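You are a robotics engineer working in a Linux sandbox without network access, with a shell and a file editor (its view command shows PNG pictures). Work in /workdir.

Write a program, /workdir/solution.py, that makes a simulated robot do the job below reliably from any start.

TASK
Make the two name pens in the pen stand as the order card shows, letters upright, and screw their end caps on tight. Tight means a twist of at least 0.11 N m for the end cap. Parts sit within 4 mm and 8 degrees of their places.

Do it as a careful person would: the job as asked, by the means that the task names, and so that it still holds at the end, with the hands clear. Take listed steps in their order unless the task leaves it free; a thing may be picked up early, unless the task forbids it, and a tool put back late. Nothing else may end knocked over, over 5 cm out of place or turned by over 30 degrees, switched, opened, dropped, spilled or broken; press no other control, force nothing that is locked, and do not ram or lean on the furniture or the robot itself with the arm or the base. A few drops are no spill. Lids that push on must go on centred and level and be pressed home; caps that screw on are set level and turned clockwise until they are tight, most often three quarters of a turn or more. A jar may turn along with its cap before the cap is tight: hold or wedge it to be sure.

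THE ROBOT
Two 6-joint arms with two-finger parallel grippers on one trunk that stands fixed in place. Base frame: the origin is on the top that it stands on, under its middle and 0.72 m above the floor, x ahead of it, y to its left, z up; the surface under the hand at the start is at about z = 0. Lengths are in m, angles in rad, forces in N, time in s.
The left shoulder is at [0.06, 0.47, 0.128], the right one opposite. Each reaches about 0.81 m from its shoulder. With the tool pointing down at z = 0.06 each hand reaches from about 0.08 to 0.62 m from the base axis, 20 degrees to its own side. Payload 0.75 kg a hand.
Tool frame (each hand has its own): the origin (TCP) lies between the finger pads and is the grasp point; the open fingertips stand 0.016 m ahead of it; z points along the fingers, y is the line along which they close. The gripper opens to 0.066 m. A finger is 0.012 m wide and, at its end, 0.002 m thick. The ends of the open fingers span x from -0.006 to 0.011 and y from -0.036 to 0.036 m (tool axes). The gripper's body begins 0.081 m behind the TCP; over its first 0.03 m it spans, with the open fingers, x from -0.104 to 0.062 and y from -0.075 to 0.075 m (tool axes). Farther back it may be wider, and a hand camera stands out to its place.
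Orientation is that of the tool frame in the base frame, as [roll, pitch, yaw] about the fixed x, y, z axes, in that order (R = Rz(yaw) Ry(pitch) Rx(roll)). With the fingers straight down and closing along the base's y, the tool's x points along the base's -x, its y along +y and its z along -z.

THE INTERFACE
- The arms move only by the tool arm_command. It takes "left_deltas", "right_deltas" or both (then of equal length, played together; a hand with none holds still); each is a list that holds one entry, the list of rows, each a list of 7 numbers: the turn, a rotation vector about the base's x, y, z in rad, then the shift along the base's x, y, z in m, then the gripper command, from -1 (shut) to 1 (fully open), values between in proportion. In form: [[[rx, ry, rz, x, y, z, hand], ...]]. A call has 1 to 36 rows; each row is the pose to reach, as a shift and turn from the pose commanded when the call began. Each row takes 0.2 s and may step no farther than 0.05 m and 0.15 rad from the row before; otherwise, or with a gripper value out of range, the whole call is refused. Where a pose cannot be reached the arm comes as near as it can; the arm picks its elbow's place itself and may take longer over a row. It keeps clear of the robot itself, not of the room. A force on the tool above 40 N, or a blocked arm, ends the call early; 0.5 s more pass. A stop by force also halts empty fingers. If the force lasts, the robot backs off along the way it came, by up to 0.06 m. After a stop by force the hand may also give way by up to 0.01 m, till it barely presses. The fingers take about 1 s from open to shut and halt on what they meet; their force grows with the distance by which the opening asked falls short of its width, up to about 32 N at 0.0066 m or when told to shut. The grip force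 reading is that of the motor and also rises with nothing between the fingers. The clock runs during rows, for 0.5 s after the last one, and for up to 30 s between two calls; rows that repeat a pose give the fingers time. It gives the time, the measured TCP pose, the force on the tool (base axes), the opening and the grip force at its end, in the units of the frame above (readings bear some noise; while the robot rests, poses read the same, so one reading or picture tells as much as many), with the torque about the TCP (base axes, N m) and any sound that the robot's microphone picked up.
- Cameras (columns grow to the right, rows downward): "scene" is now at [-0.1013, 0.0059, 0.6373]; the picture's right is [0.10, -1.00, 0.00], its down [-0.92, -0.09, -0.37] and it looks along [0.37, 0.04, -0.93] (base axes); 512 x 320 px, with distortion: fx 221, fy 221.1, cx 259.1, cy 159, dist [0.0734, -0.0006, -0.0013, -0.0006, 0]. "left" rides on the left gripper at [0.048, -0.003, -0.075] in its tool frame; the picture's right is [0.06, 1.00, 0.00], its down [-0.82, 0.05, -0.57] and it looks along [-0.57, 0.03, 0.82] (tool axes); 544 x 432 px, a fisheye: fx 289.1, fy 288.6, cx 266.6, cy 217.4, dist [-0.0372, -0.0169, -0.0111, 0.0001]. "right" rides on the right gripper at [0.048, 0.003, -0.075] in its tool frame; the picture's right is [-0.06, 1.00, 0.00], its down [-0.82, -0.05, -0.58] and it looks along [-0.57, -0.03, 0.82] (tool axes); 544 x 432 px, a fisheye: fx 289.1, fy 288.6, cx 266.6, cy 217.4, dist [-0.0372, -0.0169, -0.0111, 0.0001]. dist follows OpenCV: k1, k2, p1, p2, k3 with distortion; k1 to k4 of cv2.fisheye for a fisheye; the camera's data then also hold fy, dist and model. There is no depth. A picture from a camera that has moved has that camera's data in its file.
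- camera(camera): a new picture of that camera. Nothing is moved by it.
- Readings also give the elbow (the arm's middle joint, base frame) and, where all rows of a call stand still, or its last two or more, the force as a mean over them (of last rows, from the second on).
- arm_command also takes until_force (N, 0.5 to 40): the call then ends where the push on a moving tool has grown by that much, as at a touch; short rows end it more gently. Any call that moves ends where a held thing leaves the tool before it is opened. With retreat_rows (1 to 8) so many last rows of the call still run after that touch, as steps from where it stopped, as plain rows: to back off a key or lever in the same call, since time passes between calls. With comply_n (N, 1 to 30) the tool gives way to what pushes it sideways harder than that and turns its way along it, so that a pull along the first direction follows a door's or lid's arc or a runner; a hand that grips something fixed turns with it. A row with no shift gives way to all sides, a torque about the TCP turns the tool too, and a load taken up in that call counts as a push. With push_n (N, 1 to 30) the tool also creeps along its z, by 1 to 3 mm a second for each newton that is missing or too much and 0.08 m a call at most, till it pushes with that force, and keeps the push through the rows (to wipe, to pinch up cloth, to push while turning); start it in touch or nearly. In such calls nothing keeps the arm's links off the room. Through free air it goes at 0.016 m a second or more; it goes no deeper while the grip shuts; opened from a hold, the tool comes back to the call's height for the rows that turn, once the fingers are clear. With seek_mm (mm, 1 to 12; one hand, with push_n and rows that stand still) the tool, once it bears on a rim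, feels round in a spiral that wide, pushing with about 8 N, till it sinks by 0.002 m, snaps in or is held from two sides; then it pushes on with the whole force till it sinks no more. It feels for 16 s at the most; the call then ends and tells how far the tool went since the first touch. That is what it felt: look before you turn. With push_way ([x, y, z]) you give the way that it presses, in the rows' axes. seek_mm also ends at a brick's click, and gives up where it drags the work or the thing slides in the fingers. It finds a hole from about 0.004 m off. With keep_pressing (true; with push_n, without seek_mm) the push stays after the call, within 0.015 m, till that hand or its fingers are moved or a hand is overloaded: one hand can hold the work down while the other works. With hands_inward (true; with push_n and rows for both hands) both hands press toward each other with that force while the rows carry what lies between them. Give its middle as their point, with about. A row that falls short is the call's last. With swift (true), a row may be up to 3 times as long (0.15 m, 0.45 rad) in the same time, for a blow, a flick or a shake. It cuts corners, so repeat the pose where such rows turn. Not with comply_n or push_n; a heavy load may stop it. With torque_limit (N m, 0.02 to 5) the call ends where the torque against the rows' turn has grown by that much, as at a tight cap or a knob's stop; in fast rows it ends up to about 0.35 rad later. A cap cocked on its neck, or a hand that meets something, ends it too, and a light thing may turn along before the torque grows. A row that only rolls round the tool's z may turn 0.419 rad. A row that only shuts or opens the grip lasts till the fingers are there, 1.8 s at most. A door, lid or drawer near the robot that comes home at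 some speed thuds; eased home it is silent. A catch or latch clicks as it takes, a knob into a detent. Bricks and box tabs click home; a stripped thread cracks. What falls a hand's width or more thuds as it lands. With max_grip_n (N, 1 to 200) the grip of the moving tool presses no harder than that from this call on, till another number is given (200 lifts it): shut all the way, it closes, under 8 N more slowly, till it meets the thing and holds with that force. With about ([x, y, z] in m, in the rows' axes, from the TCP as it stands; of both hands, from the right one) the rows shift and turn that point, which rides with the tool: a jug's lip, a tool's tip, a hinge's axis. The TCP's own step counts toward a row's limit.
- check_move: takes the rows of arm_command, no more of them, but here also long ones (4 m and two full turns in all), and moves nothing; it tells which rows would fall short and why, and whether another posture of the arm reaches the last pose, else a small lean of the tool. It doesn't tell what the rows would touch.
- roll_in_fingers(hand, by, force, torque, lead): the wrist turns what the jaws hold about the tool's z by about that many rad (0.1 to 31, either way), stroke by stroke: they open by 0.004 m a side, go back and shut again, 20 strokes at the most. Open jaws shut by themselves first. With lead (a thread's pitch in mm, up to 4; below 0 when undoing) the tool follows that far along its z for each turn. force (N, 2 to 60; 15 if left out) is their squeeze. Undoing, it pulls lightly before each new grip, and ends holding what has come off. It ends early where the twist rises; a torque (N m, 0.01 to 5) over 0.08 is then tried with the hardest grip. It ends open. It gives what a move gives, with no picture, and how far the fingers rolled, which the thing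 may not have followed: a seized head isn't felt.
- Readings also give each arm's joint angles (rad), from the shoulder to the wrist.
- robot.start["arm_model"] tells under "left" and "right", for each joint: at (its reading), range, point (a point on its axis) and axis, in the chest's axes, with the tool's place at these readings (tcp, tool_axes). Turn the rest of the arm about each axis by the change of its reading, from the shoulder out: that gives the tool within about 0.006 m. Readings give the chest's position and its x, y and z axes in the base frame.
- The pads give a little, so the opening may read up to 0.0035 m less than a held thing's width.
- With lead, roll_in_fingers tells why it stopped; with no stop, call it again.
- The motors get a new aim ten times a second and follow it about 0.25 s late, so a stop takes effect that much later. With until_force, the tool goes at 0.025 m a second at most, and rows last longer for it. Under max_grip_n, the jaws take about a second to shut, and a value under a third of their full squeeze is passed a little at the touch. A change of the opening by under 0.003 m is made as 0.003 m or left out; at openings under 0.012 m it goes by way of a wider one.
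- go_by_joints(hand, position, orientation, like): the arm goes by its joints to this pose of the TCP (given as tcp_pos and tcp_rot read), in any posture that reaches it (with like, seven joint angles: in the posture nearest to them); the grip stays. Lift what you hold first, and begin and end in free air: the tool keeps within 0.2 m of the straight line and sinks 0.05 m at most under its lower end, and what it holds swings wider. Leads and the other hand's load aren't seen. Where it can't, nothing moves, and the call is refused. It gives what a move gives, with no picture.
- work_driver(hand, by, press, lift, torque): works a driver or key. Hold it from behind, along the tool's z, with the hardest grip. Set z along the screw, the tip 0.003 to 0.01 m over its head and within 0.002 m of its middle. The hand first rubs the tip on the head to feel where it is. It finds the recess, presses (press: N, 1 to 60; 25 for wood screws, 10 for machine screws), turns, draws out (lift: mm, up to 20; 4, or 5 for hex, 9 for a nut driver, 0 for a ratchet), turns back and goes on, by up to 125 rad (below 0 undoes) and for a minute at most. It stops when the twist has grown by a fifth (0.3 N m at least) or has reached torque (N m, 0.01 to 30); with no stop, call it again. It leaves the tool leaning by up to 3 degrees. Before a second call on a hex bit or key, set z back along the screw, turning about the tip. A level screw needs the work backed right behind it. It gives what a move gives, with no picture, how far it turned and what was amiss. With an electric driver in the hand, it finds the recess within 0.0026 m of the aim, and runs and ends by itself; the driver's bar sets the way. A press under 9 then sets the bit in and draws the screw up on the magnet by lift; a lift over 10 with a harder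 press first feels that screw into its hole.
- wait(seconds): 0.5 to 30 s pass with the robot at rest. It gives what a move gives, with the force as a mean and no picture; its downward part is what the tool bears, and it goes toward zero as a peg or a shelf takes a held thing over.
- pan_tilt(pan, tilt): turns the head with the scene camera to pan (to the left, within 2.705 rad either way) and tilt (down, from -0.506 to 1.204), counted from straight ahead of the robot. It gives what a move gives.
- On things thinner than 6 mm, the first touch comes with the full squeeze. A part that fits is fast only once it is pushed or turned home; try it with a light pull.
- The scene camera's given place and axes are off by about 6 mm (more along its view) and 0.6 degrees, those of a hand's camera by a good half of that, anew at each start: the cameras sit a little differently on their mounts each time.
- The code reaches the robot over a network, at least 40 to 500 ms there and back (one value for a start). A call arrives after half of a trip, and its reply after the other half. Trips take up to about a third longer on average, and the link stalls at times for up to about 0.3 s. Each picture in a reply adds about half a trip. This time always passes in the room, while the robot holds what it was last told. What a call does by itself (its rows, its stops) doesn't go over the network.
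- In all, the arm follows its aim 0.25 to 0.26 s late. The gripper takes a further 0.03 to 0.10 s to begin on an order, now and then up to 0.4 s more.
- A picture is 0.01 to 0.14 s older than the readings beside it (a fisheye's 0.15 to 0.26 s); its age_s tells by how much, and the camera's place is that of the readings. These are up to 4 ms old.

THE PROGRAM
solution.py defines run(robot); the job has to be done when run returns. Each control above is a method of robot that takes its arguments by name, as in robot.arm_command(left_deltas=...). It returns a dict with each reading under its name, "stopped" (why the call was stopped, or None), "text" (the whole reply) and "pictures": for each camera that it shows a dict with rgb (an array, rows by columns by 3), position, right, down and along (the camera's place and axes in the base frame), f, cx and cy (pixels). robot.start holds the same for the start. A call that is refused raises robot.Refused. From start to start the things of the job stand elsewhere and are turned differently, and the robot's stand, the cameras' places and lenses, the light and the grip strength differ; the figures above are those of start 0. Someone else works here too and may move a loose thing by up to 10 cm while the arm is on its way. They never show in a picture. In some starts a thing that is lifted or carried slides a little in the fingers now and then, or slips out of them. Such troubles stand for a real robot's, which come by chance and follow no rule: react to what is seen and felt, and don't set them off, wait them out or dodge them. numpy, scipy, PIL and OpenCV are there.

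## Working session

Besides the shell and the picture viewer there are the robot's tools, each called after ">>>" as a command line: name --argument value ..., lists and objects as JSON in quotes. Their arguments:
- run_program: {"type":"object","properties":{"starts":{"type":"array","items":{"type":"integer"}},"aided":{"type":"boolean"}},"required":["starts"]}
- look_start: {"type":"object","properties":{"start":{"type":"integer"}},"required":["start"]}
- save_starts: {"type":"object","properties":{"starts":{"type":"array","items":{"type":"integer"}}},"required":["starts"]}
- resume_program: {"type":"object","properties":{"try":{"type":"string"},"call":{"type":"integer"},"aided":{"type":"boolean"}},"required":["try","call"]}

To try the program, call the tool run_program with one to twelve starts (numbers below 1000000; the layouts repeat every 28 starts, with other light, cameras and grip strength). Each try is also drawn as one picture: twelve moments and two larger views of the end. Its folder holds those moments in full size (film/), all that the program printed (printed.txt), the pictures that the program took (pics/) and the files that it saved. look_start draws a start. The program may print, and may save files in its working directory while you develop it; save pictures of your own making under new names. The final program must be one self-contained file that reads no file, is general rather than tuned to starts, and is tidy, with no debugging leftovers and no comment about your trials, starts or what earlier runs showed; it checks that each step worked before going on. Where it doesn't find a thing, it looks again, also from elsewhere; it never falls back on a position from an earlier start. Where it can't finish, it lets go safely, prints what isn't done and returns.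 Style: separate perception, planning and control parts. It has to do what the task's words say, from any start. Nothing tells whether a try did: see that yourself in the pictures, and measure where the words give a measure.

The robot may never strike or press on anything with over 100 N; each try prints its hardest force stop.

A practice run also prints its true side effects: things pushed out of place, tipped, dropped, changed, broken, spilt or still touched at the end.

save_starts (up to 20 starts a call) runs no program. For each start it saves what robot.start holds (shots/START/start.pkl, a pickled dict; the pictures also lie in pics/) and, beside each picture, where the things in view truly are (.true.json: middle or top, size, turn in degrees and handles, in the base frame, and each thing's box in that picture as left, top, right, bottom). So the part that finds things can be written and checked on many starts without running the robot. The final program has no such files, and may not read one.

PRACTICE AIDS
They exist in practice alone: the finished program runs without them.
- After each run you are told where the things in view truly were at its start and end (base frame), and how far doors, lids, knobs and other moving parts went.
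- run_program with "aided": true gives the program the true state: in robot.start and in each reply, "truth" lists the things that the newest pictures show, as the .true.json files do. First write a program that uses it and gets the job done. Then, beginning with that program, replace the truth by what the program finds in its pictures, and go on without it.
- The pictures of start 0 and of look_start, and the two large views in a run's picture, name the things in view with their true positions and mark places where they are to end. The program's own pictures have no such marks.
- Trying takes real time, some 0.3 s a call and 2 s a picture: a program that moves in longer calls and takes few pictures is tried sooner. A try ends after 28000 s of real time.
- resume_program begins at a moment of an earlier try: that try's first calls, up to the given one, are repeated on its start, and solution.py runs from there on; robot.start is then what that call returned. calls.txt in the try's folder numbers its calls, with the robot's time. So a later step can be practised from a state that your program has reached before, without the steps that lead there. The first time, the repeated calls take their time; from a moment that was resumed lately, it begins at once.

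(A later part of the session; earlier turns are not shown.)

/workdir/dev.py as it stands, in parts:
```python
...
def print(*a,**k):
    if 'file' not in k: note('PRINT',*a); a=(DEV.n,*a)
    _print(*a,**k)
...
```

```bash
cd /workdir && cat > unused.py <<'EOF'
import ast,re,sys
src=open('solution.py').read()
t=ast.parse(src)
names=[]
for n in ast.walk(t):
    if isinstance(n,(ast.FunctionDef,ast.ClassDef)): names.append(n.name)
for n in t.body:
    if isinstance(n,ast.Assign):
        for tg in n.targets:
            for x in ast.walk(tg):
                if isinstance(x,ast.Name): names.append(x.id)
    if isinstance(n,(ast.Import,ast.ImportFrom)):
        for a in n.names: names.append((a.asname or a.name).split('.')[0])
for nm in sorted(set(names)):
    c=len(re.findall(r'\b'+re.escape(nm)+r'\b',src))
    if c<2: print('unused',nm)
# unused locals
for f in ast.walk(t):
    if isinstance(f,ast.FunctionDef):
        st={};ld=set()
        for x in ast.walk(f):
            if isinstance(x,ast.Name):
                if isinstance(x.ctx,ast.Store): st[x.id]=x.lineno
                else: ld.add(x.id)
        for k,l in st.items():
            if k not in ld and k!='_': print('local',f.name,k,l)
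        for a in f.args.args:
            if a.arg not in ld and a.arg not in('self','cls'): print('arg',f.name,a.arg)
EOF
python3 unused.py; sed -n 1,620p solution.py
```

```text
unused run
local read_cube row 672
arg not_below view
arg not_below points
"""Stand two name pens in their stand, thread their beads on, and screw their end caps tight.

The arms and cameras are first calibrated on the beads that lie about, which also maps the parts.
Each step then looks before it acts, checks its result, and is tried again if it did not work.
"""
import copy
import itertools
from contextlib import suppress
from dataclasses import dataclass, field
from functools import cached_property

import cv2
import numpy as np
from scipy import ndimage
from scipy.optimize import least_squares, linear_sum_assignment
from scipy.sparse.csgraph import dijkstra
from scipy.spatial.distance import cdist
from scipy.spatial.transform import Rotation

# ============================================================================
# Geometry
# ============================================================================

X, Y, UP = np.eye(3)
SIDES = ("left", "right")


def unit(v):
    v = np.asarray(v, float)
    return v / np.linalg.norm(v, axis=-1, keepdims=True)


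def wrap(angle, period=2 * np.pi):
    return (angle + period / 2) % period - period / 2


def heading(v):
    return np.arctan2(v[..., 1], v[..., 0])


def level(yaw):
    """The horizontal unit vector with this heading."""
    return np.stack([np.cos(yaw), np.sin(yaw), np.zeros_like(yaw)], -1)


def rotation(vector):
    return Rotation.from_rotvec(np.array(vector, float)).as_matrix()


def rotation_vector(matrix):
    return Rotation.from_matrix(matrix).as_rotvec()


def axis_turn(axis, angle):
    """Rotation matrices about a coordinate axis, for any array of angles."""
    angle = np.asarray(angle, float)
    i, j = (axis + 1) % 3, (axis + 2) % 3
    m = np.zeros(angle.shape + (3, 3))
    m[..., axis, axis] = 1
    m[..., i, i] = m[..., j, j] = np.cos(angle)
    m[..., j, i] = np.sin(angle)
    m[..., i, j] = -np.sin(angle)
    return m


def tool_frame(yaw, tilt=0.0, twist=0.0):
    """Fingers down, then leant by tilt toward the heading yaw; the camera trails."""
    return axis_turn(2, yaw) @ axis_turn(1, np.pi - np.asarray(tilt)) @ axis_turn(2, twist)


def square_heading(frame):
    """The heading, but for quarter turns, of a frame that has one axis upright."""
    return np.angle(((frame[0] + 1j * frame[1]) ** 4).sum()) / 4


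def settled(frame):
    """The frame after the least turn that sets one of its axes upright."""
    axis = frame[:, np.argmax(np.abs(frame[2]))]
    return Rotation.align_vectors([UP], [axis * np.sign(axis[2])])[0].as_matrix() @ frame


def apply(matrices, vectors):
    return np.einsum("...ij,...j->...i", matrices, vectors)


def transpose(matrices):
    return np.swapaxes(matrices, -1, -2)


class Kinematics:
    """Closed-form model of one arm, with the errors that calibration finds in it.

    Joints: waist, shoulder, elbow, forearm roll, wrist pitch, wrist twist. The
    wrist pitch is kept positive, so that no path crosses the wrist's singularity.
    """

    JOINTS = [0, 1, 3, 4, 5, 6]
    ERROR_SPREAD = np.repeat([0.003, 0.005, 0.015, 0.05, 0.008, 0.003, 0.0015], 3)

    def __init__(self, model, chest):
        at, limits, point, axis = (np.array(model[key])[self.JOINTS] for key in ("at", "range", "point", "axis"))
        upper, fore, hand = point[2] - point[1], point[4] - point[2], np.array(model["tcp"]) - point[4]
        self.signs = np.sign([axis[0, 2], 1, 1, axis[3] @ fore, 1, axis[5] @ hand])
        self.shoulder = point[1] + chest
        self.lengths = np.linalg.norm([upper, fore, hand], axis=1)
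        self.crook = np.arctan2(upper @ level(at[0] * self.signs[0]), upper[2]) - at[1]
        self.low, self.high = limits[:, 0] + 0.1, limits[:, 1] - 0.1
        self.low[[2, 4]] = 0.45, 0.3
        self.set_errors(0 * self.ERROR_SPREAD)

    def set_errors(self, errors):
        """Camera shift and turn, six joint offsets, base turn and shift, three link lengths."""
        self.errors = errors
        self.offsets, self.base_turn, self.true_shoulder = errors[6:12], rotation(errors[12:15]), self.shoulder + errors[15:18]
        self.true_lengths = self.lengths + errors[18:]

    def forward(self, q, lengths):
        """Elbow, wrist, TCP and tool frame, from the shoulder."""
        waist = axis_turn(2, q[..., 0])
        elbow = lengths[0] * (waist @ axis_turn(1, q[..., 1] + self.crook))[..., 2]
        forearm = waist @ axis_turn(1, q[..., 1] + q[..., 2])
        wrist = elbow + lengths[1] * forearm[..., 2]
        frame = forearm @ axis_turn(2, q[..., 3]) @ axis_turn(1, q[..., 4]) @ axis_turn(2, q[..., 5])
        return elbow, wrist, wrist + lengths[2] * frame[..., 2], frame

    def inverse(self, tcp, frame, lengths):
        """Joints for a pose given from the shoulder; NaN where it is out of reach."""
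        upper, fore, hand = lengths
        wrist = tcp - hand * frame[..., 2]
        out, up = np.hypot(wrist[..., 0], wrist[..., 1]), wrist[..., 2]
        with np.errstate(invalid="ignore"):
            bend = np.arccos((out ** 2 + up ** 2 - upper ** 2 - fore ** 2) / (2 * upper * fore))
        lean = np.arctan2(out, up) - np.arctan2(fore * np.sin(bend), upper + fore * np.cos(bend))
        waist = heading(wrist)
        m = transpose(axis_turn(2, waist) @ axis_turn(1, lean + bend)) @ frame
        return np.stack(np.broadcast_arrays(
            waist, lean - self.crook, bend + self.crook, np.arctan2(m[..., 1, 2], m[..., 0, 2]),
            np.arccos(np.clip(m[..., 2, 2], -1, 1)), np.arctan2(m[..., 2, 1], -m[..., 2, 0])), -1)

    def read_pose(self, q):
        """The tool's pose as the robot itself reckons it."""
        _, _, tcp, frame = self.forward(q, self.lengths)
        return self.shoulder + tcp, frame

    def read_joints(self, position, frame):
        return self.inverse(position - self.shoulder, frame, self.lengths)

    def links(self, q):
        """True elbow, wrist, TCP and tool frame."""
        *points, frame = self.forward(q + self.offsets, self.true_lengths)
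        return *(point @ self.base_turn.T + self.true_shoulder for point in points), self.base_turn @ frame

    def pose(self, q):
        return self.links(q)[2:]

    def joints(self, position, frame):
        """Joint readings at which the tool truly has this pose."""
        tcp = (position - self.true_shoulder) @ self.base_turn
        return self.inverse(tcp, self.base_turn.T @ frame, self.true_lengths) - self.offsets

    def room(self, q):
        """Angle left to the nearest joint limit; negative if there is none."""
        return np.nan_to_num(np.minimum(q - self.low, self.high - q), nan=-1.0).min(-1)

    def sag(self, q):
        """How far the soft joints give under the arm's own weight."""
        elbow, wrist, tcp, _ = self.forward(q, self.lengths)
        out, sag = level(q[..., 0]), np.zeros(np.shape(q))
        on_elbow = ((1.3 * (wrist - elbow) + 0.35 * (tcp - wrist)) * out).sum(-1)
        sag[..., 1] = 0.003 + 0.015 * (on_elbow + 2.2 * (elbow * out).sum(-1))
        sag[..., 2] = 0.022 * on_elbow
        slope, roll, pitch = q[..., 1] + q[..., 2], q[..., 3], q[..., 4]
        sag[..., 3] = -0.008 * np.sin(slope) * np.sin(roll) * np.sin(pitch)
        sag[..., 4] = 0.008 * (np.cos(slope) * np.sin(pitch) + np.sin(slope) * np.cos(roll) * np.cos(pitch))
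        return sag

    def jacobian(self, q, point):
        """Motion of a point that rides with the tool, per joint."""
        position, frame = self.pose(q + 1e-5 * np.vstack([np.zeros(6), np.eye(6)]))
        moved = position + frame @ point
        return (moved[1:] - moved[0]).T / 1e-5

    def raised(self, q, height):
        """The posture in which a turn of the shoulder alone has lifted the tool by this much."""
        return q + np.eye(6)[1] * height / self.jacobian(q, np.zeros(3))[2, 1]


# ============================================================================
# Perception
# ============================================================================

WOOD = np.array([190.0, 160.0, 110.0])


class View:
    """A picture with its lens and its place in the room; gain makes the table's colour WOOD."""

    def __init__(self, data, gain=1.0, arm=None, q=None):
        self.rgb = (np.asarray(data["rgb"])[..., :3] * gain).astype(np.float32)
        self.focal = np.array([data["f"], data.get("fy", data["f"])])
        self.middle = np.array([data["cx"], data["cy"]])
        self.dist = np.array(data.get("dist", np.zeros(5)), float)
        self.fisheye = data.get("model") == "fisheye"
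        self.position, self.frame = given_place(data)
        self.arm, self.q = arm, q
        self.update()

    def update(self):
        """Take over the newest calibration of the arm that carries the camera."""
        if self.arm is not None:
            self.position, self.frame = self.arm.camera_pose(self.q)

    def pixels(self, local):
        """Pixels of points given in the camera's axes."""
        x, y, z, k = local[..., 0], local[..., 1], local[..., 2], self.dist
        if self.fisheye:
            across = np.maximum(np.hypot(x, y), 1e-12)
            angle = np.arctan2(across, z)
            t = np.minimum(angle, 1.15) ** 2
            scale = angle * (1 + t * (k[0] + t * (k[1] + t * (k[2] + t * k[3])))) / across
            x, y = x * scale, y * scale
        else:
            a, b = x / np.maximum(z, 1e-3), y / np.maximum(z, 1e-3)
            r = np.minimum(a * a + b * b, 4.0)
            scale = 1 + r * (k[0] + r * (k[1] + r * k[4]))
            x = a * scale + 2 * k[2] * a * b + k[3] * (r + 2 * a * a)
            y = b * scale + 2 * k[3] * a * b + k[2] * (r + 2 * b * b)
        return np.stack([x, y], -1) * self.focal + self.middle

    def directions(self, pixels):
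        """Inverse of pixels: unit vectors in the camera's axes."""
        aim = (np.asarray(pixels, float) - self.middle) / self.focal
        flat = aim.copy()
        for _ in range(16):
            if self.fisheye:
                angle = np.linalg.norm(flat, axis=-1, keepdims=True)
                local = np.concatenate([flat * np.sinc(angle / np.pi), np.cos(angle)], -1)
            else:
                local = np.concatenate([flat, np.ones_like(flat[..., :1])], -1)
            flat += 0.7 * (aim - (self.pixels(local) - self.middle) / self.focal)
        return unit(local)

    def project(self, points):
        return self.pixels((np.asarray(points) - self.position) @ self.frame)

    def toward(self, points):
        return unit((np.asarray(points) - self.position) @ self.frame)

    def at_height(self, directions, z):
        """Where lines of sight, given in the camera's axes, come down to this height."""
        rays = directions @ self.frame.T
        return self.position + rays * (z - self.position[2]) / np.minimum(rays[..., 2:], -1e-3)

    def pixel_size(self, point):
        return np.linalg.norm(point - self.position, axis=-1) / self.focal[0]

    def holds(self, pixels, border):
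        inside = ((pixels > border) & (pixels < np.array(self.rgb.shape[1::-1]) - border)).all(-1)
        return inside & (np.linalg.norm(pixels - self.middle, axis=-1) < (self.focal[0] - border if self.fisheye else np.inf))

    def frames(self, points, border=6):
        return self.holds(self.project(points), border)

    def sample(self, points):
        """The colours at a grid of points in the room."""
        pixels = self.project(points).astype(np.float32)
        return cv2.remap(self.rgb, pixels[..., 0], pixels[..., 1], cv2.INTER_CUBIC, borderMode=cv2.BORDER_REPLICATE)

    @cached_property
    def spots(self):
        return find_spots(self)


def given_place(picture):
    axes = np.array([picture["right"], picture["down"], picture["along"]]).T
    return np.array(picture["position"], float), Rotation.from_matrix(axes).as_matrix()


def grid(centre, down, right, rows, columns):
    """Points centre + rows * down + columns * right, laid out as a picture."""
    return centre + np.multiply.outer(rows, down)[:, None] + np.multiply.outer(columns, right)


def white_balance(picture):
    view = View(picture)
    table = grid(np.zeros(3), X, Y, np.linspace(0, 0.5, 40), np.linspace(-0.5, 0.5, 70))
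    colours = view.sample(table)[view.frames(table)]
    red, green, blue = colours.T
    wood = colours[(red > 0.97 * green) & (green > 1.08 * blue) & (red > 80)]
    return WOOD / np.median(wood, 0) if len(wood) > 20 else np.ones(3)


# ---- The parts, and how they look


def tones(rgb):
    """Brightness, greenness and blueness on a log scale; all are zero for bare wood."""
    logs = np.log((np.maximum(rgb, 0) + 10) / (WOOD + 10))
    return logs.mean(-1), logs[..., 1] - logs[..., 0], logs[..., 2] - logs[..., 0]


def colour_range(light=(-9, 9), green=(-9, 9), blue=(-9, 9)):
    """A function that tells, from 0 to 1, whether colours lie within these tones."""
    def likeness(rgb):
        inside = [np.minimum(tone - low, high - tone) for tone, (low, high) in zip(tones(rgb), (light, green, blue))]
        return np.clip(0.5 + np.min(inside, 0) / 0.16, 0, 1)
    return likeness


def turned_shape(profile, sides=24):
    """Corner points of a body of revolution, from (radius, height) pairs in mm."""
    ring = level(np.arange(sides) * 2 * np.pi / sides)
    return 1e-3 * np.vstack([ring * radius + UP * height for radius, height in profile])


def round_bead_shape(radius, height):
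    return turned_shape([(np.sqrt(radius ** 2 - z ** 2), z) for z in np.linspace(-height / 2, height / 2, 11)])


@dataclass(frozen=True, eq=False)
class Kind:
    """A sort of part. Its frame lies in the middle of what is gripped, z up along the hole or rod."""
    name: str
    width: float
    height: float
    shape: np.ndarray
    colour: object
    lengths: tuple    # least and greatest extents of its patch of colour in a picture
    breadths: tuple
    least_score: float    # of a fit that can be believed


WHITE = colour_range(light=(-0.5, 9), green=(0.0, 0.32), blue=(0.23, 0.54))
GREY = colour_range(light=(-0.9, 9), green=(0.0, 0.32), blue=(0.18, 0.54))
DARK = colour_range(light=(-9, -0.75))
BARE_WOOD = colour_range(light=(-0.75, 0.4), green=(-0.14, 0.14), blue=(-0.3, 0.22))
MAT = colour_range(light=(-1.0, -0.15), green=(0.1, 0.4), blue=(0.48, 0.9))
BARREL = turned_shape([(5.9, -32), (5.9, 32)])
CAP_TOP = turned_shape([(5.1, 6.6), (2.8, 7.1)])    # the only clear outline on a cap, which mirrors its surroundings

CUBE = Kind("letter bead", 0.015, 0.015, 0.0075 * np.array(list(itertools.product((-1, 1), repeat=3))),
            WHITE, (0.0135, 0.029), (0.011, 0.024), 0.72)
PINK = Kind("pink bead", 0.018, 0.014, round_bead_shape(9, 14),
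            colour_range(light=(-1.2, 9), green=(-0.9, -0.17), blue=(-0.22, 0.3)), (0.013, 0.024), (0.010, 0.022), 0.3)
YELLOW = Kind("yellow bead", 0.026, 0.022, round_bead_shape(13, 22),
              colour_range(light=(-1.3, 9), green=(-0.2, 0.2), blue=(-9, -0.45)), (0.019, 0.033), (0.016, 0.031), 0.3)
CAP = Kind("end cap", 0.014, 0.014, turned_shape([(6.7, -7), (6.7, 3), (6.1, 5), (4.8, 6.4), (2.8, 7)]),
           GREY, (0.006, 0.0165), (0.004, 0.014), 0.42)
TEAL = Kind("teal pen", 0.011, 0.064, BARREL, colour_range(green=(0.42, 9), blue=(0.45, 9)), (0.042, 0.078), (0.006, 0.02), 0.4)
PURPLE = Kind("purple pen", 0.011, 0.064, BARREL, colour_range(light=(-1.2, 9), green=(-9, -0.03), blue=(0.28, 9)),
              (0.042, 0.078), (0.006, 0.02), 0.4)
PENS = (TEAL, PURPLE)
KINDS = (CUBE, PINK, YELLOW, CAP, TEAL, PURPLE)

# What the order card shows on each pen, from the barrel up; a letter stands for its bead.
ORDER = {TEAL: [*"ELBBEP", PINK], PURPLE: [YELLOW, *"TOOS", YELLOW]}


def resting_height(kind):
    return (kind.width if kind in PENS else kind.height) / 2


@dataclass
class Spot:
    """A patch of a part's colour, in the camera's axes; sizes are angles."""
    kind: Kind
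    direction: np.ndarray
    length: float
    breadth: float
    on_table: float    # the share of its surroundings that is bare table


def colour_mask(kind, rgb):
    """Where a picture has this kind's colour; for letter beads, dull white counts only in patches near bright white."""
    mask = (kind.colour(rgb) > 0.5).astype(np.uint8)
    if kind is CUBE:
        bright = (tones(rgb)[0] > 0.1).astype(np.uint8)
        patches = cv2.morphologyEx(mask, cv2.MORPH_OPEN, np.ones((3, 3), np.uint8))
        mask &= cv2.dilate(bright, np.ones((31, 31), np.uint8)) & (bright | patches)
    return mask


def measure_spot(view, kind, corners, table):
    """The spot within these corner pixels; table tells for each pixel whether it shows bare table."""
    rays = view.directions(corners)
    ahead = unit(rays.mean(0))
    sideways = unit(np.cross(Y, ahead))
    axes = np.array([sideways, np.cross(ahead, sideways)])
    m = cv2.moments(cv2.convexHull((1000 * rays @ axes.T / (rays @ ahead)[:, None]).astype(np.float32)))
    spreads, ways = np.linalg.eigh(np.array([[m["mu20"], m["mu11"]], [m["mu11"], m["mu02"]]]) / m["m00"])
    breadth, length = np.sqrt(14 * spreads) / 1000
    middle = np.array([m["m10"], m["m01"]]) / m["m00"] / 1000
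    radii = 0.5 * np.array([breadth, length]) + 0.5 * breadth + 0.008
    ring = middle + (level(np.arange(24) / 24 * 2 * np.pi)[:, :2] * radii) @ ways.T
    around = ndimage.map_coordinates(table, view.pixels(ahead + ring @ axes).T[::-1], order=0, mode="nearest")
    return Spot(kind, unit(ahead + middle @ axes), length, breadth, around.mean())


def find_spots(view):
    smooth = cv2.GaussianBlur(view.rgb, (0, 0), 0.6)
    table, spots = np.maximum(BARE_WOOD(smooth), MAT(smooth)), []
    for kind in KINDS:
        for contour in cv2.findContours(colour_mask(kind, smooth), cv2.RETR_LIST, cv2.CHAIN_APPROX_SIMPLE)[0]:
            if 0.5 <= -cv2.contourArea(contour, oriented=True) < 20000:
                corners = (cv2.convexHull(contour) + [[0.5, 0], [0, 0.5], [-0.5, 0], [0, -0.5]]).reshape(-1, 2)
                if view.holds(corners, 2).all():
                    spots.append(measure_spot(view, kind, corners, table))
    return spots


def sightings(view, slack=0.0):
    """(spot, place on the table) for the spots that have the size of their kind there."""
    found = []
    for spot in view.spots:
        kind = spot.kind
        place = view.at_height(spot.direction, 0.0135 if kind in (CUBE, CAP) else resting_height(kind))
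        place[2] = resting_height(kind)
        distance = np.linalg.norm(place - view.position)
        loose = 1 + slack + 50 * view.pixel_size(place)
        fits = all(low / loose < size * distance < high * loose
                   for size, (low, high) in ((spot.length, kind.lengths), (spot.breadth, kind.breadths)))
        if fits and distance < 1.0 and spot.on_table > (0.7 if kind is CAP else 0.4):
            found.append((spot, place))
    return found


# ---- Fitting the outline of a known convex shape to one or more pictures


def outline(view, corners, count=90):
    """Points on the outline of a convex body as this view sees it, with outward normals."""
    rays = corners - view.position
    ahead = unit(rays.mean(0))
    sideways = unit(np.cross(ahead, view.frame[:, 1]))
    flat = rays @ np.array([sideways, np.cross(ahead, sideways)]).T / (rays @ ahead)[:, None]
    ring = cv2.convexHull(flat.astype(np.float32), returnPoints=False)[:, 0]
    ring = np.append(ring, ring[0])
    gone = np.concatenate([[0], np.cumsum(np.linalg.norm(np.diff(flat[ring], axis=0), axis=1))])
    marks = (np.arange(count) + 0.5) * gone[-1] / count
    points = np.column_stack([np.interp(marks, gone, axis) for axis in corners[ring].T])
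    edges = np.diff(corners[ring], axis=0)[np.searchsorted(gone, marks) - 1]
    normals = unit(np.cross(edges, points - view.position))
    return points, normals * np.sign(((points - corners.mean(0)) * normals).sum(1))[:, None]


def edge_strength(view, points, normals, offsets, colour):
    """How much each place along each normal looks like the edge of a thing of this colour."""
    strip = view.sample(points[:, None] + offsets[:, None] * normals[:, None])
    pixel = view.pixel_size(points.mean(0)) / (offsets[1] - offsets[0])
    slope = pixel * np.linalg.norm(ndimage.gaussian_filter1d(np.sqrt(strip.clip(0) + 8), 0.7 * pixel, 1, order=1), axis=2)
    strength = slope / (slope + 0.7)
    if colour is not None:
        inside = ndimage.shift(colour(strip), (0, 1.6 * pixel), order=1, mode="nearest")
        strength *= 0.15 + 0.85 * inside
    return strength


@dataclass
class Fit:
    position: np.ndarray
    frame: np.ndarray
    score: float
    swelling: float = 0.0


def fit_outline(views, shape, position, frame, freedom, colour=None, usable=None):
    """The pose near the given one whose outline lies best on edges in the pictures.

    Each row of freedom is a change (shift, turn, swelling) that the pose may be off by, either way.
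    usable(view, points, normals) tells which outline points can be trusted.
    """
    freedom = np.array(freedom, float)
    spread = np.random.default_rng(0).uniform(-1, 1, (1200, len(freedom)))
    spread[0] = 0
    total, score = np.zeros(len(freedom)), 0.0
    for scales, count in (((1.0, 0.4, 0.15), 1200), ((0.12, 0.06, 0.03, 0.015), 300)):
        strengths, levers = [], []
        reach = scales[0] * 1.6 * np.linalg.norm(freedom[:, :3], axis=1).max() + 0.003
        step = max(min(view.pixel_size(position) for view in views) / 3, reach / 150)
        offsets = np.arange(-int(reach / step), int(reach / step) + 1) * step
        for view in views:
            points, normals = outline(view, position + shape @ frame.T)
            keep = view.frames(points) & (True if usable is None else usable(view, points, normals))
            if keep.sum() >= 6:
                points, normals = points[keep], normals[keep]
                strengths.append(edge_strength(view, points, normals, offsets, colour))
                outward = np.column_stack([normals, np.cross(points - position, normals), np.ones(len(points))])
                levers.append(outward @ freedom.T / step)
        if not strengths:
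            return Fit(position, frame, 0.0)
        strengths, levers, best = np.vstack(strengths), np.vstack(levers), np.zeros(len(freedom))
        for scale in scales:
            blur = 0.5 * scale * np.sqrt((levers ** 2).sum(1).mean()) / count ** (1 / max(len(freedom), 2))
            soft = ndimage.gaussian_filter1d(strengths, max(blur, 0.3), 1)
            trials = best + scale * spread[:count]
            where = np.clip(len(offsets) // 2 + total @ freedom[:, 6] / step + trials @ levers.T, 0, len(offsets) - 1.001)
            low, share, rows = where.astype(int), where % 1, np.arange(len(soft))
            scores = (soft[rows, low] * (1 - share) + soft[rows, low + 1] * share).mean(1)
            pick = np.argmax(scores - 0.015 * ((total + trials) ** 2).sum(1))
            best, score = trials[pick], scores[pick]
        total, motion = total + best, best @ freedom
        position, frame = position + motion[:3], rotation(motion[3:6]) @ frame
    return Fit(position, frame, score, total @ freedom[:, 6])


def search_outline(views, shape, position, reach, rise=0.0, colour=None, usable=None):
    """Fit a small upright thing that may be off by about its own size, from a grid of guesses."""
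    def fit(guess, sideways):
        return fit_outline(views, shape, guess, np.eye(3), shifts(X * sideways, Y * sideways, UP * rise), colour, usable)

    steps = np.array([-0.65, 0, 0.65]) * reach
    fits = [fit(guess, 0.45 * reach) for guess in grid(position, X, Y, steps, steps).reshape(-1, 3)]
    return fit(max(fits, key=lambda fit: fit.score - 0.02 * np.linalg.norm(fit.position - position) / reach).position, 0.001)


def shifts(*vectors):
    return [[*v, 0, 0, 0, 0] for v in vectors]


def turns(*vectors):
    return [[0, 0, 0, *v, 0] for v in vectors]


def swelling(amount):
    return [[0, 0, 0, 0, 0, 0, amount]]


# ---- The stand and the order card

STAND_TOP = 0.0465
STAND_BOXES = np.array([[0.023, 0.076, STAND_TOP], [0.035, 0.095, 0.007]])    # half sizes of its block and its foot
CARD_WIDTH, CARD_HEIGHT = 0.42, 0.28
HOLE = turned_shape([(6.8, 0)])


def find_stand(view):
    """Rough middles of the two holes, by matching the stand's top in a view from above."""
    step, best = 0.002, (0.3, None)
    xs, ys = np.arange(0.05, 0.5, step), np.arange(-0.4, 0.4, step)
    top = view.sample(grid(UP * STAND_TOP, X, Y, xs, ys))
    offsets = grid(np.zeros(3), X, Y, np.arange(-14, 15) * step, np.arange(-40, 41) * step)
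    for yaw in np.radians(np.arange(-40, 41, 2)):
        across, along, _ = np.moveaxis(offsets @ axis_turn(2, yaw), -1, 0)
        model = np.full(offsets.shape, (190, 135, 75), np.float32)
        model[np.hypot(abs(along) - 0.045, across) < 0.007] = 40, 25, 10
        model[(abs(along - 0.064) < 0.004) & (abs(across) < 0.015)] = 50, 160, 145
        model[(abs(along + 0.064) < 0.004) & (abs(across) < 0.015)] = 135, 70, 150
        model = cv2.GaussianBlur(model, (0, 0), 1)
        _, score, _, (column, row) = cv2.minMaxLoc(cv2.matchTemplate(top, model, cv2.TM_CCOEFF_NORMED))
        if score > best[0]:
            middle, half = np.array([xs[row + 14], ys[column + 40], STAND_TOP]), 0.045 * level(yaw + np.pi / 2)
            best = score, {TEAL: middle + half, PURPLE: middle - half}
    return best[1]


def refine_hole(views, hole, ways):
    return fit_outline(views, HOLE, hole, np.eye(3), shifts(*ways), DARK).position


def find_card(view):
    """The middle and the heading of the line along which the card's face meets the table."""
    step, best = 0.004, (0.0, None)
    xs, ys = np.arange(0.25, 0.85, step), np.arange(-0.7, 0.8, step)
    table = grid(np.zeros(3), X, Y, xs, ys)
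    colours = view.sample(table)
    paper = (WHITE(colours) * (tones(colours)[0] > -0.2) * view.frames(table, 1)).astype(np.float32)
    offsets = grid(np.zeros(3), X, Y, np.arange(-30, 31) * step, np.arange(-65, 66) * step)
    for yaw in np.radians(np.arange(-24, 25, 1.5)):
        behind, along, _ = np.moveaxis(offsets @ axis_turn(2, yaw), -1, 0)
        beside = abs(along) > CARD_WIDTH / 2
        model = np.where(beside | (behind < 0), -3.0 * (abs(behind + 0.005) < 0.025), np.exp(-np.abs(behind) / 0.03))
        _, score, _, (column, row) = cv2.minMaxLoc(cv2.matchTemplate(paper, model.astype(np.float32), cv2.TM_CCORR))
        if score > max(best[0], 100):
            best = score, (np.array([xs[row + 30], ys[column + 65], 0.0]), yaw)
    return best[1]


# ---- Letter beads: their faces, and what is written on them

LETTERS = "PEBLSOT"
LEGIBLE = 1.3    # evidence for a letter that can be believed
FACE_STEP, FACE_RADIUS = 0.0004, 26    # faces are compared as pictures of 53 by 53 steps


def arc(x, y, half_width, half_height, start, end):
    angles = np.radians(np.linspace(start, end, 16))
    return [*zip(x + half_width * np.cos(angles), y + half_height * np.sin(angles))]


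# Middle lines of the letters' strokes, in mm from the middle of the face, y up.
STROKES = {
    "P": [[(-2.5, -4.2), (-2.5, 3.8), *arc(1.1, 1.5, 2.6, 2.3, 90, -90), (-2.5, -0.8)]],
    "E": [[(3.7, 4.0), (-2.4, 4.0), (-2.4, -4.0), (3.8, -4.0)], [(-2.4, 0.0), (3.3, 0.0)]],
    "B": [[(-2.9, 0.2), (-2.9, 3.9), *arc(0.8, 2.05, 2.2, 1.85, 90, -90), (-2.9, 0.2)],
          [(-2.9, 0.2), (-2.9, -3.9), *arc(1.1, -1.85, 2.5, 2.05, -90, 90)]],
    "L": [[(-2.3, 4.3), (-2.3, -3.9), (3.4, -3.9)]],
    "S": [arc(0, 2.2, 3.0, 1.9, 20, 246) + arc(0, -2.1, 3.3, 2.1, 72, -166)],
    "O": [arc(0, 0, 3.6, 3.8, 0, 180) + arc(0, 0, 3.6, 3.8, 180, 360)],
    "T": [[(-3.5, 3.9), (3.5, 3.9)], [(0, 3.9), (0, -4.1)]],
}
FACE_SPAN = np.arange(-FACE_RADIUS, FACE_RADIUS + 1) * FACE_STEP
FACE_NORMALS = np.vstack([np.eye(3), -np.eye(3)])


def disc(radius):
    return np.clip(0.5 + (radius - np.hypot(*np.meshgrid(FACE_SPAN, FACE_SPAN))) / 0.0008, 0, 1).astype(np.float32)


def letter_ink(letter):
    ink = np.zeros((8 * len(FACE_SPAN),) * 2, np.uint8)
    for stroke in STROKES[letter]:
        points = (np.array(stroke) * [1, -1.04] * 0.001 / FACE_STEP + FACE_RADIUS + 0.5) * 8
        cv2.polylines(ink, [points.astype(np.int32)], False, 1, thickness=int(8 * 0.0015 / FACE_STEP))
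    return cv2.resize(ink.astype(np.float32), None, fx=1 / 8, fy=1 / 8, interpolation=cv2.INTER_AREA)


def square(yaw):
    edge = np.abs(grid(np.zeros(3), X, Y, FACE_SPAN, FACE_SPAN) @ axis_turn(2, yaw)).max(-1)
    return np.clip(0.5 + (0.0073 - edge) / 0.0008, 0, 1).astype(np.float32)
```

```bash
cd /workdir && sed -n 620,1100p solution.py
```

```text
INKS = [letter_ink(letter) for letter in LETTERS]
TOP_YAWS = np.radians(np.arange(0, 90, 3))
PLAIN_TOPS = [square(yaw) for yaw in TOP_YAWS]
HOLED_TOPS = [top - 1.3 * disc(0.0018) for top in PLAIN_TOPS]


def best_match(picture, model):
    """The best correlation of a model with a picture, and its offset from the middle in rows and columns."""
    scores = np.pad(cv2.matchTemplate(picture, model, cv2.TM_CCOEFF_NORMED), 1, "reflect")
    row, column = np.add(np.unravel_index(scores[1:-1, 1:-1].argmax(), np.subtract(scores.shape, 2)), 1)
    before, peak, after = np.transpose([scores[row - 1:row + 2, column], scores[row, column - 1:column + 2]])
    fine = 0.5 * (before - after) / np.minimum(before - 2 * peak + after, -1e-9)
    return peak[0], [row, column] + fine - (np.array(scores.shape) - 1) / 2


def face_picture(view, centre, down, right, radius):
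    span = np.arange(-radius, radius + 1) * FACE_STEP
    return np.sqrt(view.sample(grid(centre, down, right, span, span))[..., 2].clip(0))


def unshaded(picture):
    return picture - cv2.GaussianBlur(picture, (0, 0), 5)


def fit_cube(view, position, reach):
    """A cube on the table, by its bright top: with the hole in it or, if it lies on its side, with the ink wiped out."""
    picture = face_picture(view, position + UP * CUBE.height / 2, X, Y, FACE_RADIUS + int(reach / FACE_STEP))
    wiped, fits = cv2.morphologyEx(picture, cv2.MORPH_CLOSE, cv2.getStructuringElement(cv2.MORPH_ELLIPSE, (11, 11))), []
    for image, models, handicap in ((picture, HOLED_TOPS, 0.0), (wiped, PLAIN_TOPS, 0.12)):
        for yaw, model in zip(TOP_YAWS, models):
            score, offset = best_match(image, model)
            fits.append(Fit(position + np.append(offset * FACE_STEP, 0), axis_turn(2, yaw), score - handicap))
    return max(fits, key=lambda fit: fit.score)


def read_cube(view, position, frame):
    """Evidence for each letter (columns) with each of the cube's faces (rows) as its upper one."""
    evidence, axes = np.zeros((len(FACE_NORMALS), len(LETTERS))), FACE_NORMALS @ frame.T
    sight, pixel = unit(view.position - position), view.pixel_size(position)
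    for normal in axes[axes @ sight > 0.25]:
        weight = min(1.0, (CUBE.width * (normal @ sight) / pixel / 20) ** 2)
        for row, up in zip(evidence, axes):
            is_end = abs(up @ normal) > 0.5
            up = axes[np.argmin(np.abs(axes @ normal))] if is_end else up
            right = np.cross(up, normal)
            picture = face_picture(view, position + normal * CUBE.width / 2, -up, right, 17)
            picture = unshaded(np.minimum(picture, np.percentile(picture[4:-4, 4:-4], 80)))
            blurs = [0.6 * pixel / FACE_STEP / np.linalg.norm(np.cross(sight, way)) for way in (right, up)]
            models = [unshaded(cv2.GaussianBlur(-ink, (0, 0), blurs[0], sigmaY=blurs[1])[9:-9, 9:-9])[3:-3, 3:-3]
                      for ink in ([disc(0.0018)] if is_end else INKS)]
            row -= weight * np.log(1.02 - np.maximum([best_match(picture, model)[0] for model in models], 0) ** 2)
    return evidence


def orient_cube(view, position, frame):
    """The cube's frame, turned over only if the picture clearly speaks for that, and the evidence for each letter."""
    evidence = read_cube(view, position, frame)
    row = np.argmax(evidence.max(1) + 0.25 * (FACE_NORMALS @ UP == 1))
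    up, ahead = FACE_NORMALS[row], np.roll(FACE_NORMALS[row], 1)
    return frame @ np.column_stack([ahead, np.cross(up, ahead), up]), evidence[row]


def squared_up(frame, seen):
    """The frame after the least turn about the vertical that sets its faces along those of the frame seen."""
    return axis_turn(2, wrap(square_heading(seen) - square_heading(frame), np.pi / 2)) @ frame


def sight_cube(view, position, frame, reach):
    """A cube's pose, scored by how well its letter reads there, and the evidence for each letter.

    It is found by its bright top or, where that lies in shade before something brighter, by its outline.
    """
    freedom = shifts(X * reach, Y * reach) + turns(UP * 0.1)
    for fit in (fit_cube(view, position, reach), fit_outline([view], CUBE.shape, position, frame, freedom)):
        seen, letters = orient_cube(view, fit.position, squared_up(frame, fit.frame))
        if letters.max() > LEGIBLE:
            break
    return Fit(fit.position, seen, letters.max()), letters


# ---- What is known about the bench

PEN_BELOW, PEN_ABOVE = 0.045, 0.145    # from the middle of the barrel to the nib and to the rod's tip
ROD_TOP, ROD_LENGTH = 0.194, 0.109     # of a pen that stands in its hole


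@dataclass(eq=False)
class Part:
    kind: Kind
    position: np.ndarray
    frame: np.ndarray = field(default_factory=lambda: np.eye(3))
    letters: np.ndarray = field(default_factory=lambda: np.zeros(len(LETTERS)))    # evidence for each
    weight: float = 0.0
    sighted: list = field(default_factory=list)    # (view, place)

    def balls(self):
        if self.kind not in PENS:
            return np.array([[*self.position, (0.66 if self.kind is CUBE else 0.52) * self.kind.width]])
        along = [self.position + self.frame[:, 2] * z for z in (0.006 - PEN_BELOW, 0.032, PEN_ABOVE)]
        return np.vstack([balls_along(along[0], along[1], 0.007), balls_along(along[1], along[2], 0.003)])


class Bench:
    """The fixed things, the parts that lie loose, and what is on the pens that stand."""

    def __init__(self, arms, post_top):
        self.bases = [arm.kin.shoulder * [1, 1, 0] for arm in arms]
        self.post_top = post_top
        self.holes = self.card = None
        self.parts = []
        self.tried = []    # (place, tool frame) of the grips made so far
        self.stacks, self.finished = {}, []
        self.order = list(PENS)

    def stand_frame(self):
        return axis_turn(2, heading(self.holes[TEAL] - self.holes[PURPLE]) - np.pi / 2)

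    def space(self, extra_balls=(), without=()):
        """The obstacles, but for some parts or standing pens."""
        columns = [[0, 0, 0.054, 0.045], [0, 0, 0.045, 0.065], [0, 0, 0.036, 0.115]]
        boxes = [(np.array([0.78, 0, 0.5]), np.eye(3), np.array([0.15, 1.0, 0.5]))]
        for base in self.bases:
            columns += [[*base[:2], 0.108, 0.012], [*base[:2], 0.07, 0.086], [*base[:2], 0.058, 0.18]]
            boxes.append((base + [-0.13, 0, 0], np.eye(3), np.array([0.075, 0.065, 0.058])))
        if self.card is not None:
            axes = axis_turn(2, self.card[1]) @ axis_turn(1, 0.17)
            half = np.array([0.06, CARD_WIDTH / 2 + 0.01, CARD_HEIGHT / 2 + 0.02])
            boxes.append((self.card[0] + axes @ [half[0] - 0.005, 0, CARD_HEIGHT / 2], axes, half))
        if self.holes is not None:
            middle = (self.holes[TEAL] + self.holes[PURPLE]) / 2 * [1, 1, 0]
            boxes += [(middle, self.stand_frame(), half) for half in STAND_BOXES]
        for pen, stack in self.stacks.items():
            if pen not in without:
                columns += [[*self.holes[pen][:2], 0.007, ROD_TOP + 0.002]]
                columns += [[*self.holes[pen][:2], 0.014, self.stack_top(pen)]] if stack else []
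        balls = [balls_along([0, 0, 0.11], self.post_top, 0.034), [[*self.post_top, 0.08]], *extra_balls]
        balls += [part.balls() for part in self.parts if part not in without]
        return Space(np.vstack(balls), np.array(columns), boxes)

    def lacks(self, kind):
        """How many parts of this kind are neither in their places nor on the map."""
        placed = [*self.stacks, *(kind_of(item) for stack in self.stacks.values() for item in stack)]
        return wanted(kind) - placed.count(kind) - sum(part.kind is kind for part in self.parts)

    def stack_top(self, pen):
        return ROD_TOP - ROD_LENGTH + sum(kind_of(item).height for item in self.stacks[pen])

    def letter_of(self, cube):
        """The letter of a cube on the map, when the letters still needed are shared out best."""
        cubes = [part for part in self.parts if part.kind is CUBE]
        needed = [item for pen in PENS for item in ORDER[pen][len(self.stacks.get(pen, [])):] if isinstance(item, str)]
        columns = [LETTERS.index(letter) for letter in needed]
        evidence = np.array([part.letters[columns] - part.letters.max() for part in cubes])
        return {cubes[row]: needed[column] for row, column in zip(*linear_sum_assignment(-evidence))}.get(cube)

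    def item_of(self, part):
        """What the order calls a part on the map."""
        return self.letter_of(part) if part.kind is CUBE else part.kind

    def offers(self, item):
        """The parts on the map that are this entry of the order."""
        return [part for part in self.parts if self.item_of(part) == item]

    def pen_of(self, part):
        """The pen that a part belongs to; None for a cap."""
        return next((pen for pen in PENS if self.item_of(part) in (pen, *ORDER[pen])), None)

    def foreseen(self, pens, parts):
        """The bench as it would be with these pens threaded and these parts loose."""
        bench = copy.copy(self)
        bench.stacks, bench.parts = {pen: ORDER[pen] for pen in pens}, parts
        return bench

    def fixtures(self):
        """The obstacles that are no loose parts."""
        return self.space(without=self.parts)

    def sightings(self, view):
        """The view's sightings that lie on the open table, in free sight."""
        found, space = sightings(view), self.fixtures()
        if not found:
            return []
        places = np.array([place for _, place in found])
        lines = places[:, None] + np.linspace(0.003, 0.3, 50)[:, None] * unit(view.position - places)[:, None]
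        reach = np.linalg.norm(view.position - places, axis=1)[:, None] > np.linspace(0.003, 0.3, 50)
        free = space.gaps(lines, np.where(reach, -0.003, -1.0)) > 0
        free &= (space.gaps(places[:, None], 0.002) > 0) & (places[:, 0] > -0.14) & (np.abs(places[:, 1]) < 0.66)
        return [sighting for sighting, is_free in zip(found, free) if is_free]


def kind_of(item):
    """The kind of an entry of the order."""
    return CUBE if isinstance(item, str) else item


def trust(pixel_size):
    """The weight of one sighting."""
    return 1 / (1 + (pixel_size / 0.001) ** 2)


def gather(bench, views, gate=0.012):
    """Parts from the sightings that agree between views, the best attested first."""
    found = [(spot, place, view) for view in views for spot, place in bench.sightings(view)]
    parts = []
    for kind in KINDS:
        own = [entry for entry in found if entry[0].kind is kind]
        places = np.array([place for _, place, _ in own]).reshape(-1, 3)
        pixels = np.array([view.pixel_size(place) for _, place, view in own])
        weights = trust(pixels)
        near = cdist(places, places) < gate + 2 * np.maximum.outer(pixels, pixels)
        while weights.any():
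            members = near[np.argmax(near @ weights * (weights > 0))] & (weights > 0)
            position = np.average(places[members], 0, weights[members])
            sighted = [(own[i][2], places[i]) for i in np.flatnonzero(members)]
            parts.append(Part(kind, position, weight=weights[members].sum(), sighted=sighted))
            weights[members] = 0
    return sorted(parts, key=lambda part: -part.weight)


def wanted(kind):
    """How many parts of this kind the order takes."""
    return 1 if kind in PENS else 2 if kind is CAP else sum(kind_of(item) is kind for items in ORDER.values() for item in items)


def locate(view, part, reach):
    """The pose of a part on the table, as one close picture shows it."""
    if part.kind is CUBE:
        return fit_cube(view, part.position, reach)
    if part.kind in PENS:
        freedom = shifts(X * reach, Y * reach) + turns(UP * 0.12)
        return fit_outline([view], BARREL, part.position, part.frame, freedom, part.kind.colour)
    shape, colour = (CAP_TOP, None) if part.kind is CAP else (part.kind.shape, part.kind.colour)
    fit = search_outline([view], shape, part.position, reach, 0.0, colour)
    return Fit(fit.position, part.frame, fit.score)


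def pen_frame(yaw):
    """The frame of a pen that lies with its rod toward this heading."""
    return axis_turn(2, yaw) @ axis_turn(1, np.pi / 2)


def find_pen_heading(part):
    """Where the rod points, from all views that sighted the barrel."""
    yaws, scores = np.radians(np.arange(0, 360, 1.5)), 0
    along, across = level(yaws)[:, None], level(yaws + np.pi / 2)[:, None]
    for view, place in part.sighted:
        def covered(offset):
            colours = view.sample(place + np.linspace(0.045, 0.14, 30)[:, None] * along + offset * across)
            return 1 - np.maximum(BARE_WOOD(colours), MAT(colours))
        rod = (covered(0) - np.maximum(covered(-0.007), covered(0.007))).clip(0).mean(1)
        barrel = part.kind.colour(view.sample(place + np.linspace(-0.028, 0.028, 12)[:, None] * along)).mean(1)
        scores += (rod + 2 * barrel) / view.pixel_size(place)
    return yaws[np.argmax(scores)]


def refine(part):
    """Settle the pose of a gathered part, and read it; sightings in which its shape does not show lose weight."""
    if part.kind in PENS:
        part.frame = pen_frame(find_pen_heading(part))
    fits = [(view, locate(view, Part(part.kind, place, part.frame), 0.004))
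            for view, place in part.sighted if view.pixel_size(place) < 0.0016]
    fits = [(view, fit) for view, fit in fits if fit.score > part.kind.least_score]
    pixels = np.array([view.pixel_size(part.position) for view, _ in fits])
    part.weight, part.sighted = 0.2 * part.weight + 0.8 * trust(pixels).sum(), []
    if not fits:
        return
    part.position = np.average([fit.position for _, fit in fits], 0, pixels ** -2)
    if part.kind is CUBE:
        part.frame = axis_turn(2, np.angle(pixels ** -2 @ np.exp([4j * square_heading(fit.frame) for _, fit in fits])) / 4)
        part.letters = sum(read_cube(view, fit.position, part.frame)[2] for view, fit in fits)


def overlap(a, b):
    balls_a, balls_b = a.balls(), b.balls()
    return (cdist(balls_a[:, :3], balls_b[:, :3]) - balls_a[:, 3:] - balls_b[:, 3]).min() < 0


def add_parts(bench, views, least_weight=0.0):
    """Enter the parts that these views show and that the bench still lacks, the best attested first."""
    parts = [part for part in gather(bench, views) if part.weight > 0.3 and bench.lacks(part.kind)]
    for part in parts:
        refine(part)
    for part in sorted(parts, key=lambda part: (part.kind is CAP, -part.weight)):
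        if part.weight > least_weight and bench.lacks(part.kind) and not any(overlap(part, other) for other in bench.parts):
            bench.parts.append(part)


# ---- Close looks: a part in the fingers, a barrel over its hole, the tip of a rod

BARREL_END = turned_shape([(6.05, 0), (6.05, 26)])


def across(view, point):
    """The horizontal direction at right angles to the line of sight."""
    return unit(np.cross(point - view.position, UP))


def past_fingers(opening):
    """A test for outline points that the fingers of the camera's own hand do not hide."""
    def usable(view, points, normals):
        tcp, tool = view.arm.kin.pose(view.q)
        toward_camera = np.linspace(0.001, 0.06, 40)[:, None] * unit(view.position - points)[:, None]
        lines = (points + 0.0007 * normals)[:, None] + toward_camera
        x, y, z = np.moveaxis((lines - tcp) @ tool, -1, 0)
        back, out = 0.016 - z, np.abs(y) - opening / 2
        in_outline = (back > -0.0012) & (np.abs(x - 0.003) < 0.0067 + 0.37 * back)
        return ~(in_outline & (out > 0.087 * back - 0.0003) & (out < 0.0032 + 0.5 * back)).any(1)
    return usable


def find_in_hand(view, hold, opening, reach):
    """The pose, in the tool's frame, of a part that may have slid in the fingers."""
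    tcp, tool = view.arm.kin.pose(view.q)
    kind, position = hold.kind, tcp + tool @ hold.point
    slide = np.cross(unit(position - view.position), tool[:, 1])
    freedom = shifts(slide * reach, tool[:, 1] * 0.0015) + swelling(0.0004)
    fit = fit_outline([view], kind.shape, position, tool @ hold.turn, freedom, None, past_fingers(opening))
    return Fit((fit.position - tcp) @ tool, tool.T @ fit.frame, fit.score, fit.swelling)


def picture_axes(view, point):
    """The level and the rising direction at right angles to the line of sight."""
    side = across(view, point)
    return np.array([side, np.cross(side, unit(point - view.position))])


def find_barrel(view, foot, reach=0.004):
    """The lower end of an upright barrel; nothing is learnt along the line of sight."""
    side = across(view, foot)
    freedom = shifts(side * reach, UP * 0.003) + turns(np.cross(UP, side) * 0.08) + swelling(0.0003)
    return fit_outline([view], BARREL_END, foot, np.eye(3), freedom, None, lambda view, points, normals: normals[:, 2] < 0.5)


def barrel_error(views, holes, hole, foot):
    """From two sides: where a barrel's foot is, counted from the hole, and the turn that sets it upright.

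    Each view has its own idea of where the hole is, which takes the errors of its arm out.
    """
    fits = [find_barrel(view, foot + own - hole) for view, own in zip(views, holes)]
    if min(fit.score for fit in fits) < 0.4:
        return None
    axes = np.array([picture_axes(view, foot) * [[1], [0.15]] for view in views])
    offsets = apply(axes, np.array([fit.position for fit in fits]) - holes)
    leans = [fit.frame[:, 2] @ side for fit, side in zip(fits, axes[:, 0])]
    return np.linalg.lstsq(axes.reshape(-1, 3), offsets.ravel())[0], np.cross(np.linalg.lstsq(axes[:, 0], leans)[0], UP)


def rod_shape(length):
    return turned_shape([(0.6, 0), (1.2, -0.6), (1.5, -1.5), (1.5, -1000 * length)])


def not_below(view, points, normals):
    return normals[:, 2] > -0.3


def refine_tip(views, rod, length):
    """The tip of a standing rod, of which this length is bare, from a good guess."""
    freedom = shifts(X * 0.002, Y * 0.002) + turns(X * 0.02, Y * 0.02)
    return fit_outline(views, rod_shape(min(length - 0.003, 0.025)), rod.position, rod.frame, freedom, None, not_below)


def find_tip(views, upright, length):
    """The tip of a rod whose pen may lean any way in its hole."""
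    def leaning(way):
        return np.array([*way, *np.cross(UP, way) / (ROD_TOP - STAND_TOP / 2), 0])

    steps, shape = np.arange(-2, 3) * 0.0045, rod_shape(min(length - 0.003, 0.05))
    freedom = [leaning(X * 0.003), leaning(Y * 0.003), *turns(X * 0.012, Y * 0.012)]
    fits = [fit_outline(views, shape, upright + way, rotation(leaning(way)[3:6]), freedom, None, not_below)
            for way in grid(np.zeros(3), X, Y, steps, steps).reshape(-1, 3)]
    return refine_tip(views, max(fits, key=lambda fit: fit.score), length)


def find_on_rod(views, kind, position, opening, rise=0.0):
    """A round bead on a standing pen."""
    return search_outline(views, kind.shape, position, 0.009, rise, kind.colour, past_fingers(opening))


def tops_stack(views, kind, position):
    """Whether two views agree that the uppermost bead on a rod is at about this place, and not lower."""
    first, second = (locate(view, Part(kind, position), 0.01) for view in views)
    return min(first.score, second.score) > 0.3 and np.linalg.norm(first.position - second.position) < 0.0024


# ---- Calibration of both arms and the scene camera on the beads that lie about

MARK_KINDS = (CUBE, PINK, YELLOW, TEAL, PURPLE)
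FINGERTIPS = np.array([[0.0088, -0.033, 0.016], [0.0088, 0.033, 0.016]])    # their near corners, wide open


def find_fingertips(arm, views):
    """The directions in which the hand's camera sees the corners of its open fingers."""
    backdrop = np.percentile([view.rgb.mean(2) for view in views], 80, axis=0)
    corners = []
    for tip in FINGERTIPS:
        column, row = arm.lens.pixels((tip - arm.mount[0]) @ arm.mount[1]).astype(int) - 40
        patch = cv2.resize(backdrop[row:row + 80, column:column + 80], None, fx=4, fy=4, interpolation=cv2.INTER_CUBIC)
        rows, columns = np.nonzero(patch < np.percentile(patch, [2, 90]).mean())
        best = np.argmin(rows + 0.6 * np.sign(tip[1]) * columns)
        corners.append([column + (columns[best] - 1.5) / 4, row + (rows[best] - 1.5) / 4])
    return arm.lens.directions(corners)


@dataclass
class Match:
    """A mark as one view shows it."""
    view: View
    mark: Part
    direction: np.ndarray
    doubt: float


def match_roughly(view, marks):
    """The marks that an uncalibrated view shows, told by their pattern."""
    found = [(spot.kind, place) for spot, place in sightings(view, slack=0.15) if spot.kind in MARK_KINDS]
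    if len(found) < 4:
        return []
    seen, expected = view.toward([place for _, place in found]), view.toward([mark.position for mark in marks])
    unlike = 9.0 * np.array([[mark.kind is not kind for kind, _ in found] for mark in marks])
    best = 3.0, []
    for i, j in np.argwhere(cdist(expected, seen) + unlike < 0.2):
        turn = rotation(np.cross(expected[i], seen[j]))
        for gate in (0.07, 0.05, 0.035):
            misses = cdist(expected @ turn.T, seen) + unlike
            rows, columns = linear_sum_assignment(np.minimum(misses, gate))
            near = misses[rows, columns] < gate
            rows, columns = rows[near], columns[near]
            if len(rows) < 3:
                break
            turn = Rotation.align_vectors(seen[columns], expected[rows])[0].as_matrix()
        score = (1 - 0.5 * misses[rows, columns] / gate).sum() - 3 * np.linalg.norm(rotation_vector(turn))
        if score > best[0]:
            best = score, [Match(view, marks[row], seen[column], 3.0) for row, column in zip(rows, columns)]
    return best[1]


def match_closely(mark):
    """A mark in the views that sighted it, measured finely where they are sharp enough."""
    matches = []
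    for view, place in mark.sighted:
        fit = locate(view, Part(mark.kind, place), 0.004) if mark.kind not in PENS and view.pixel_size(place) < 0.0016 else None
        is_fine = fit is not None and fit.score > mark.kind.least_score
        matches.append(Match(view, mark, view.toward(fit.position if is_fine else place), 1.0 if is_fine else 4.0))
    return matches


def adjust(arms, head, marks, matches):
    """Bundle adjustment of the arms' errors, the head's error and the marks' places."""
    groups = [[match for match in matches if match.view.arm is owner] for owner in (*arms, head)]
    data = [(owner, *map(np.array, zip(*[(m.view.q, marks.index(m.mark), m.direction, m.doubt) for m in group])))
            for owner, group in zip((*arms, head), groups) if group]
    places = np.array([mark.position for mark in marks])
    spreads = [Kinematics.ERROR_SPREAD, Kinematics.ERROR_SPREAD, Head.ERROR_SPREAD, np.full(2 * len(marks), 0.03)]
    spread = np.concatenate(spreads)

    def take(x):
        *arm_errors, head.errors, moves = np.split(x * spread, np.cumsum([len(part) for part in spreads[:-1]]))
        for arm, errors in zip(arms, arm_errors):
            arm.kin.set_errors(errors)
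        return places + np.pad(moves.reshape(-1, 2), ((0, 0), (0, 1)))

    def residuals(x):
        points, parts = take(x), [x]
        for arm in arms:
            position, frame = arm.camera_in_hand()
            parts.append((unit((FINGERTIPS - position) @ frame) - arm.fingertips).ravel() / 0.002)
        for owner, q, numbers, seen, doubt in data:
            position, frame = owner.camera_pose(q)
            lines = apply(transpose(frame), points[numbers] - position)
            misses = (unit(lines) - seen) / (doubt * (0.0011 + 0.0003 / np.linalg.norm(lines, axis=1)))[:, None]
            squares = (misses ** 2).sum(1, keepdims=True) / 4 + 1e-12
            parts.append((misses * np.sqrt(np.log1p(squares) / squares)).ravel())
        return np.concatenate(parts)

    first = np.concatenate([arms[0].kin.errors, arms[1].kin.errors, head.errors, np.zeros(2 * len(marks))]) / spread
    for mark, place in zip(marks, take(least_squares(residuals, first, max_nfev=60).x)):
        mark.position = place
```

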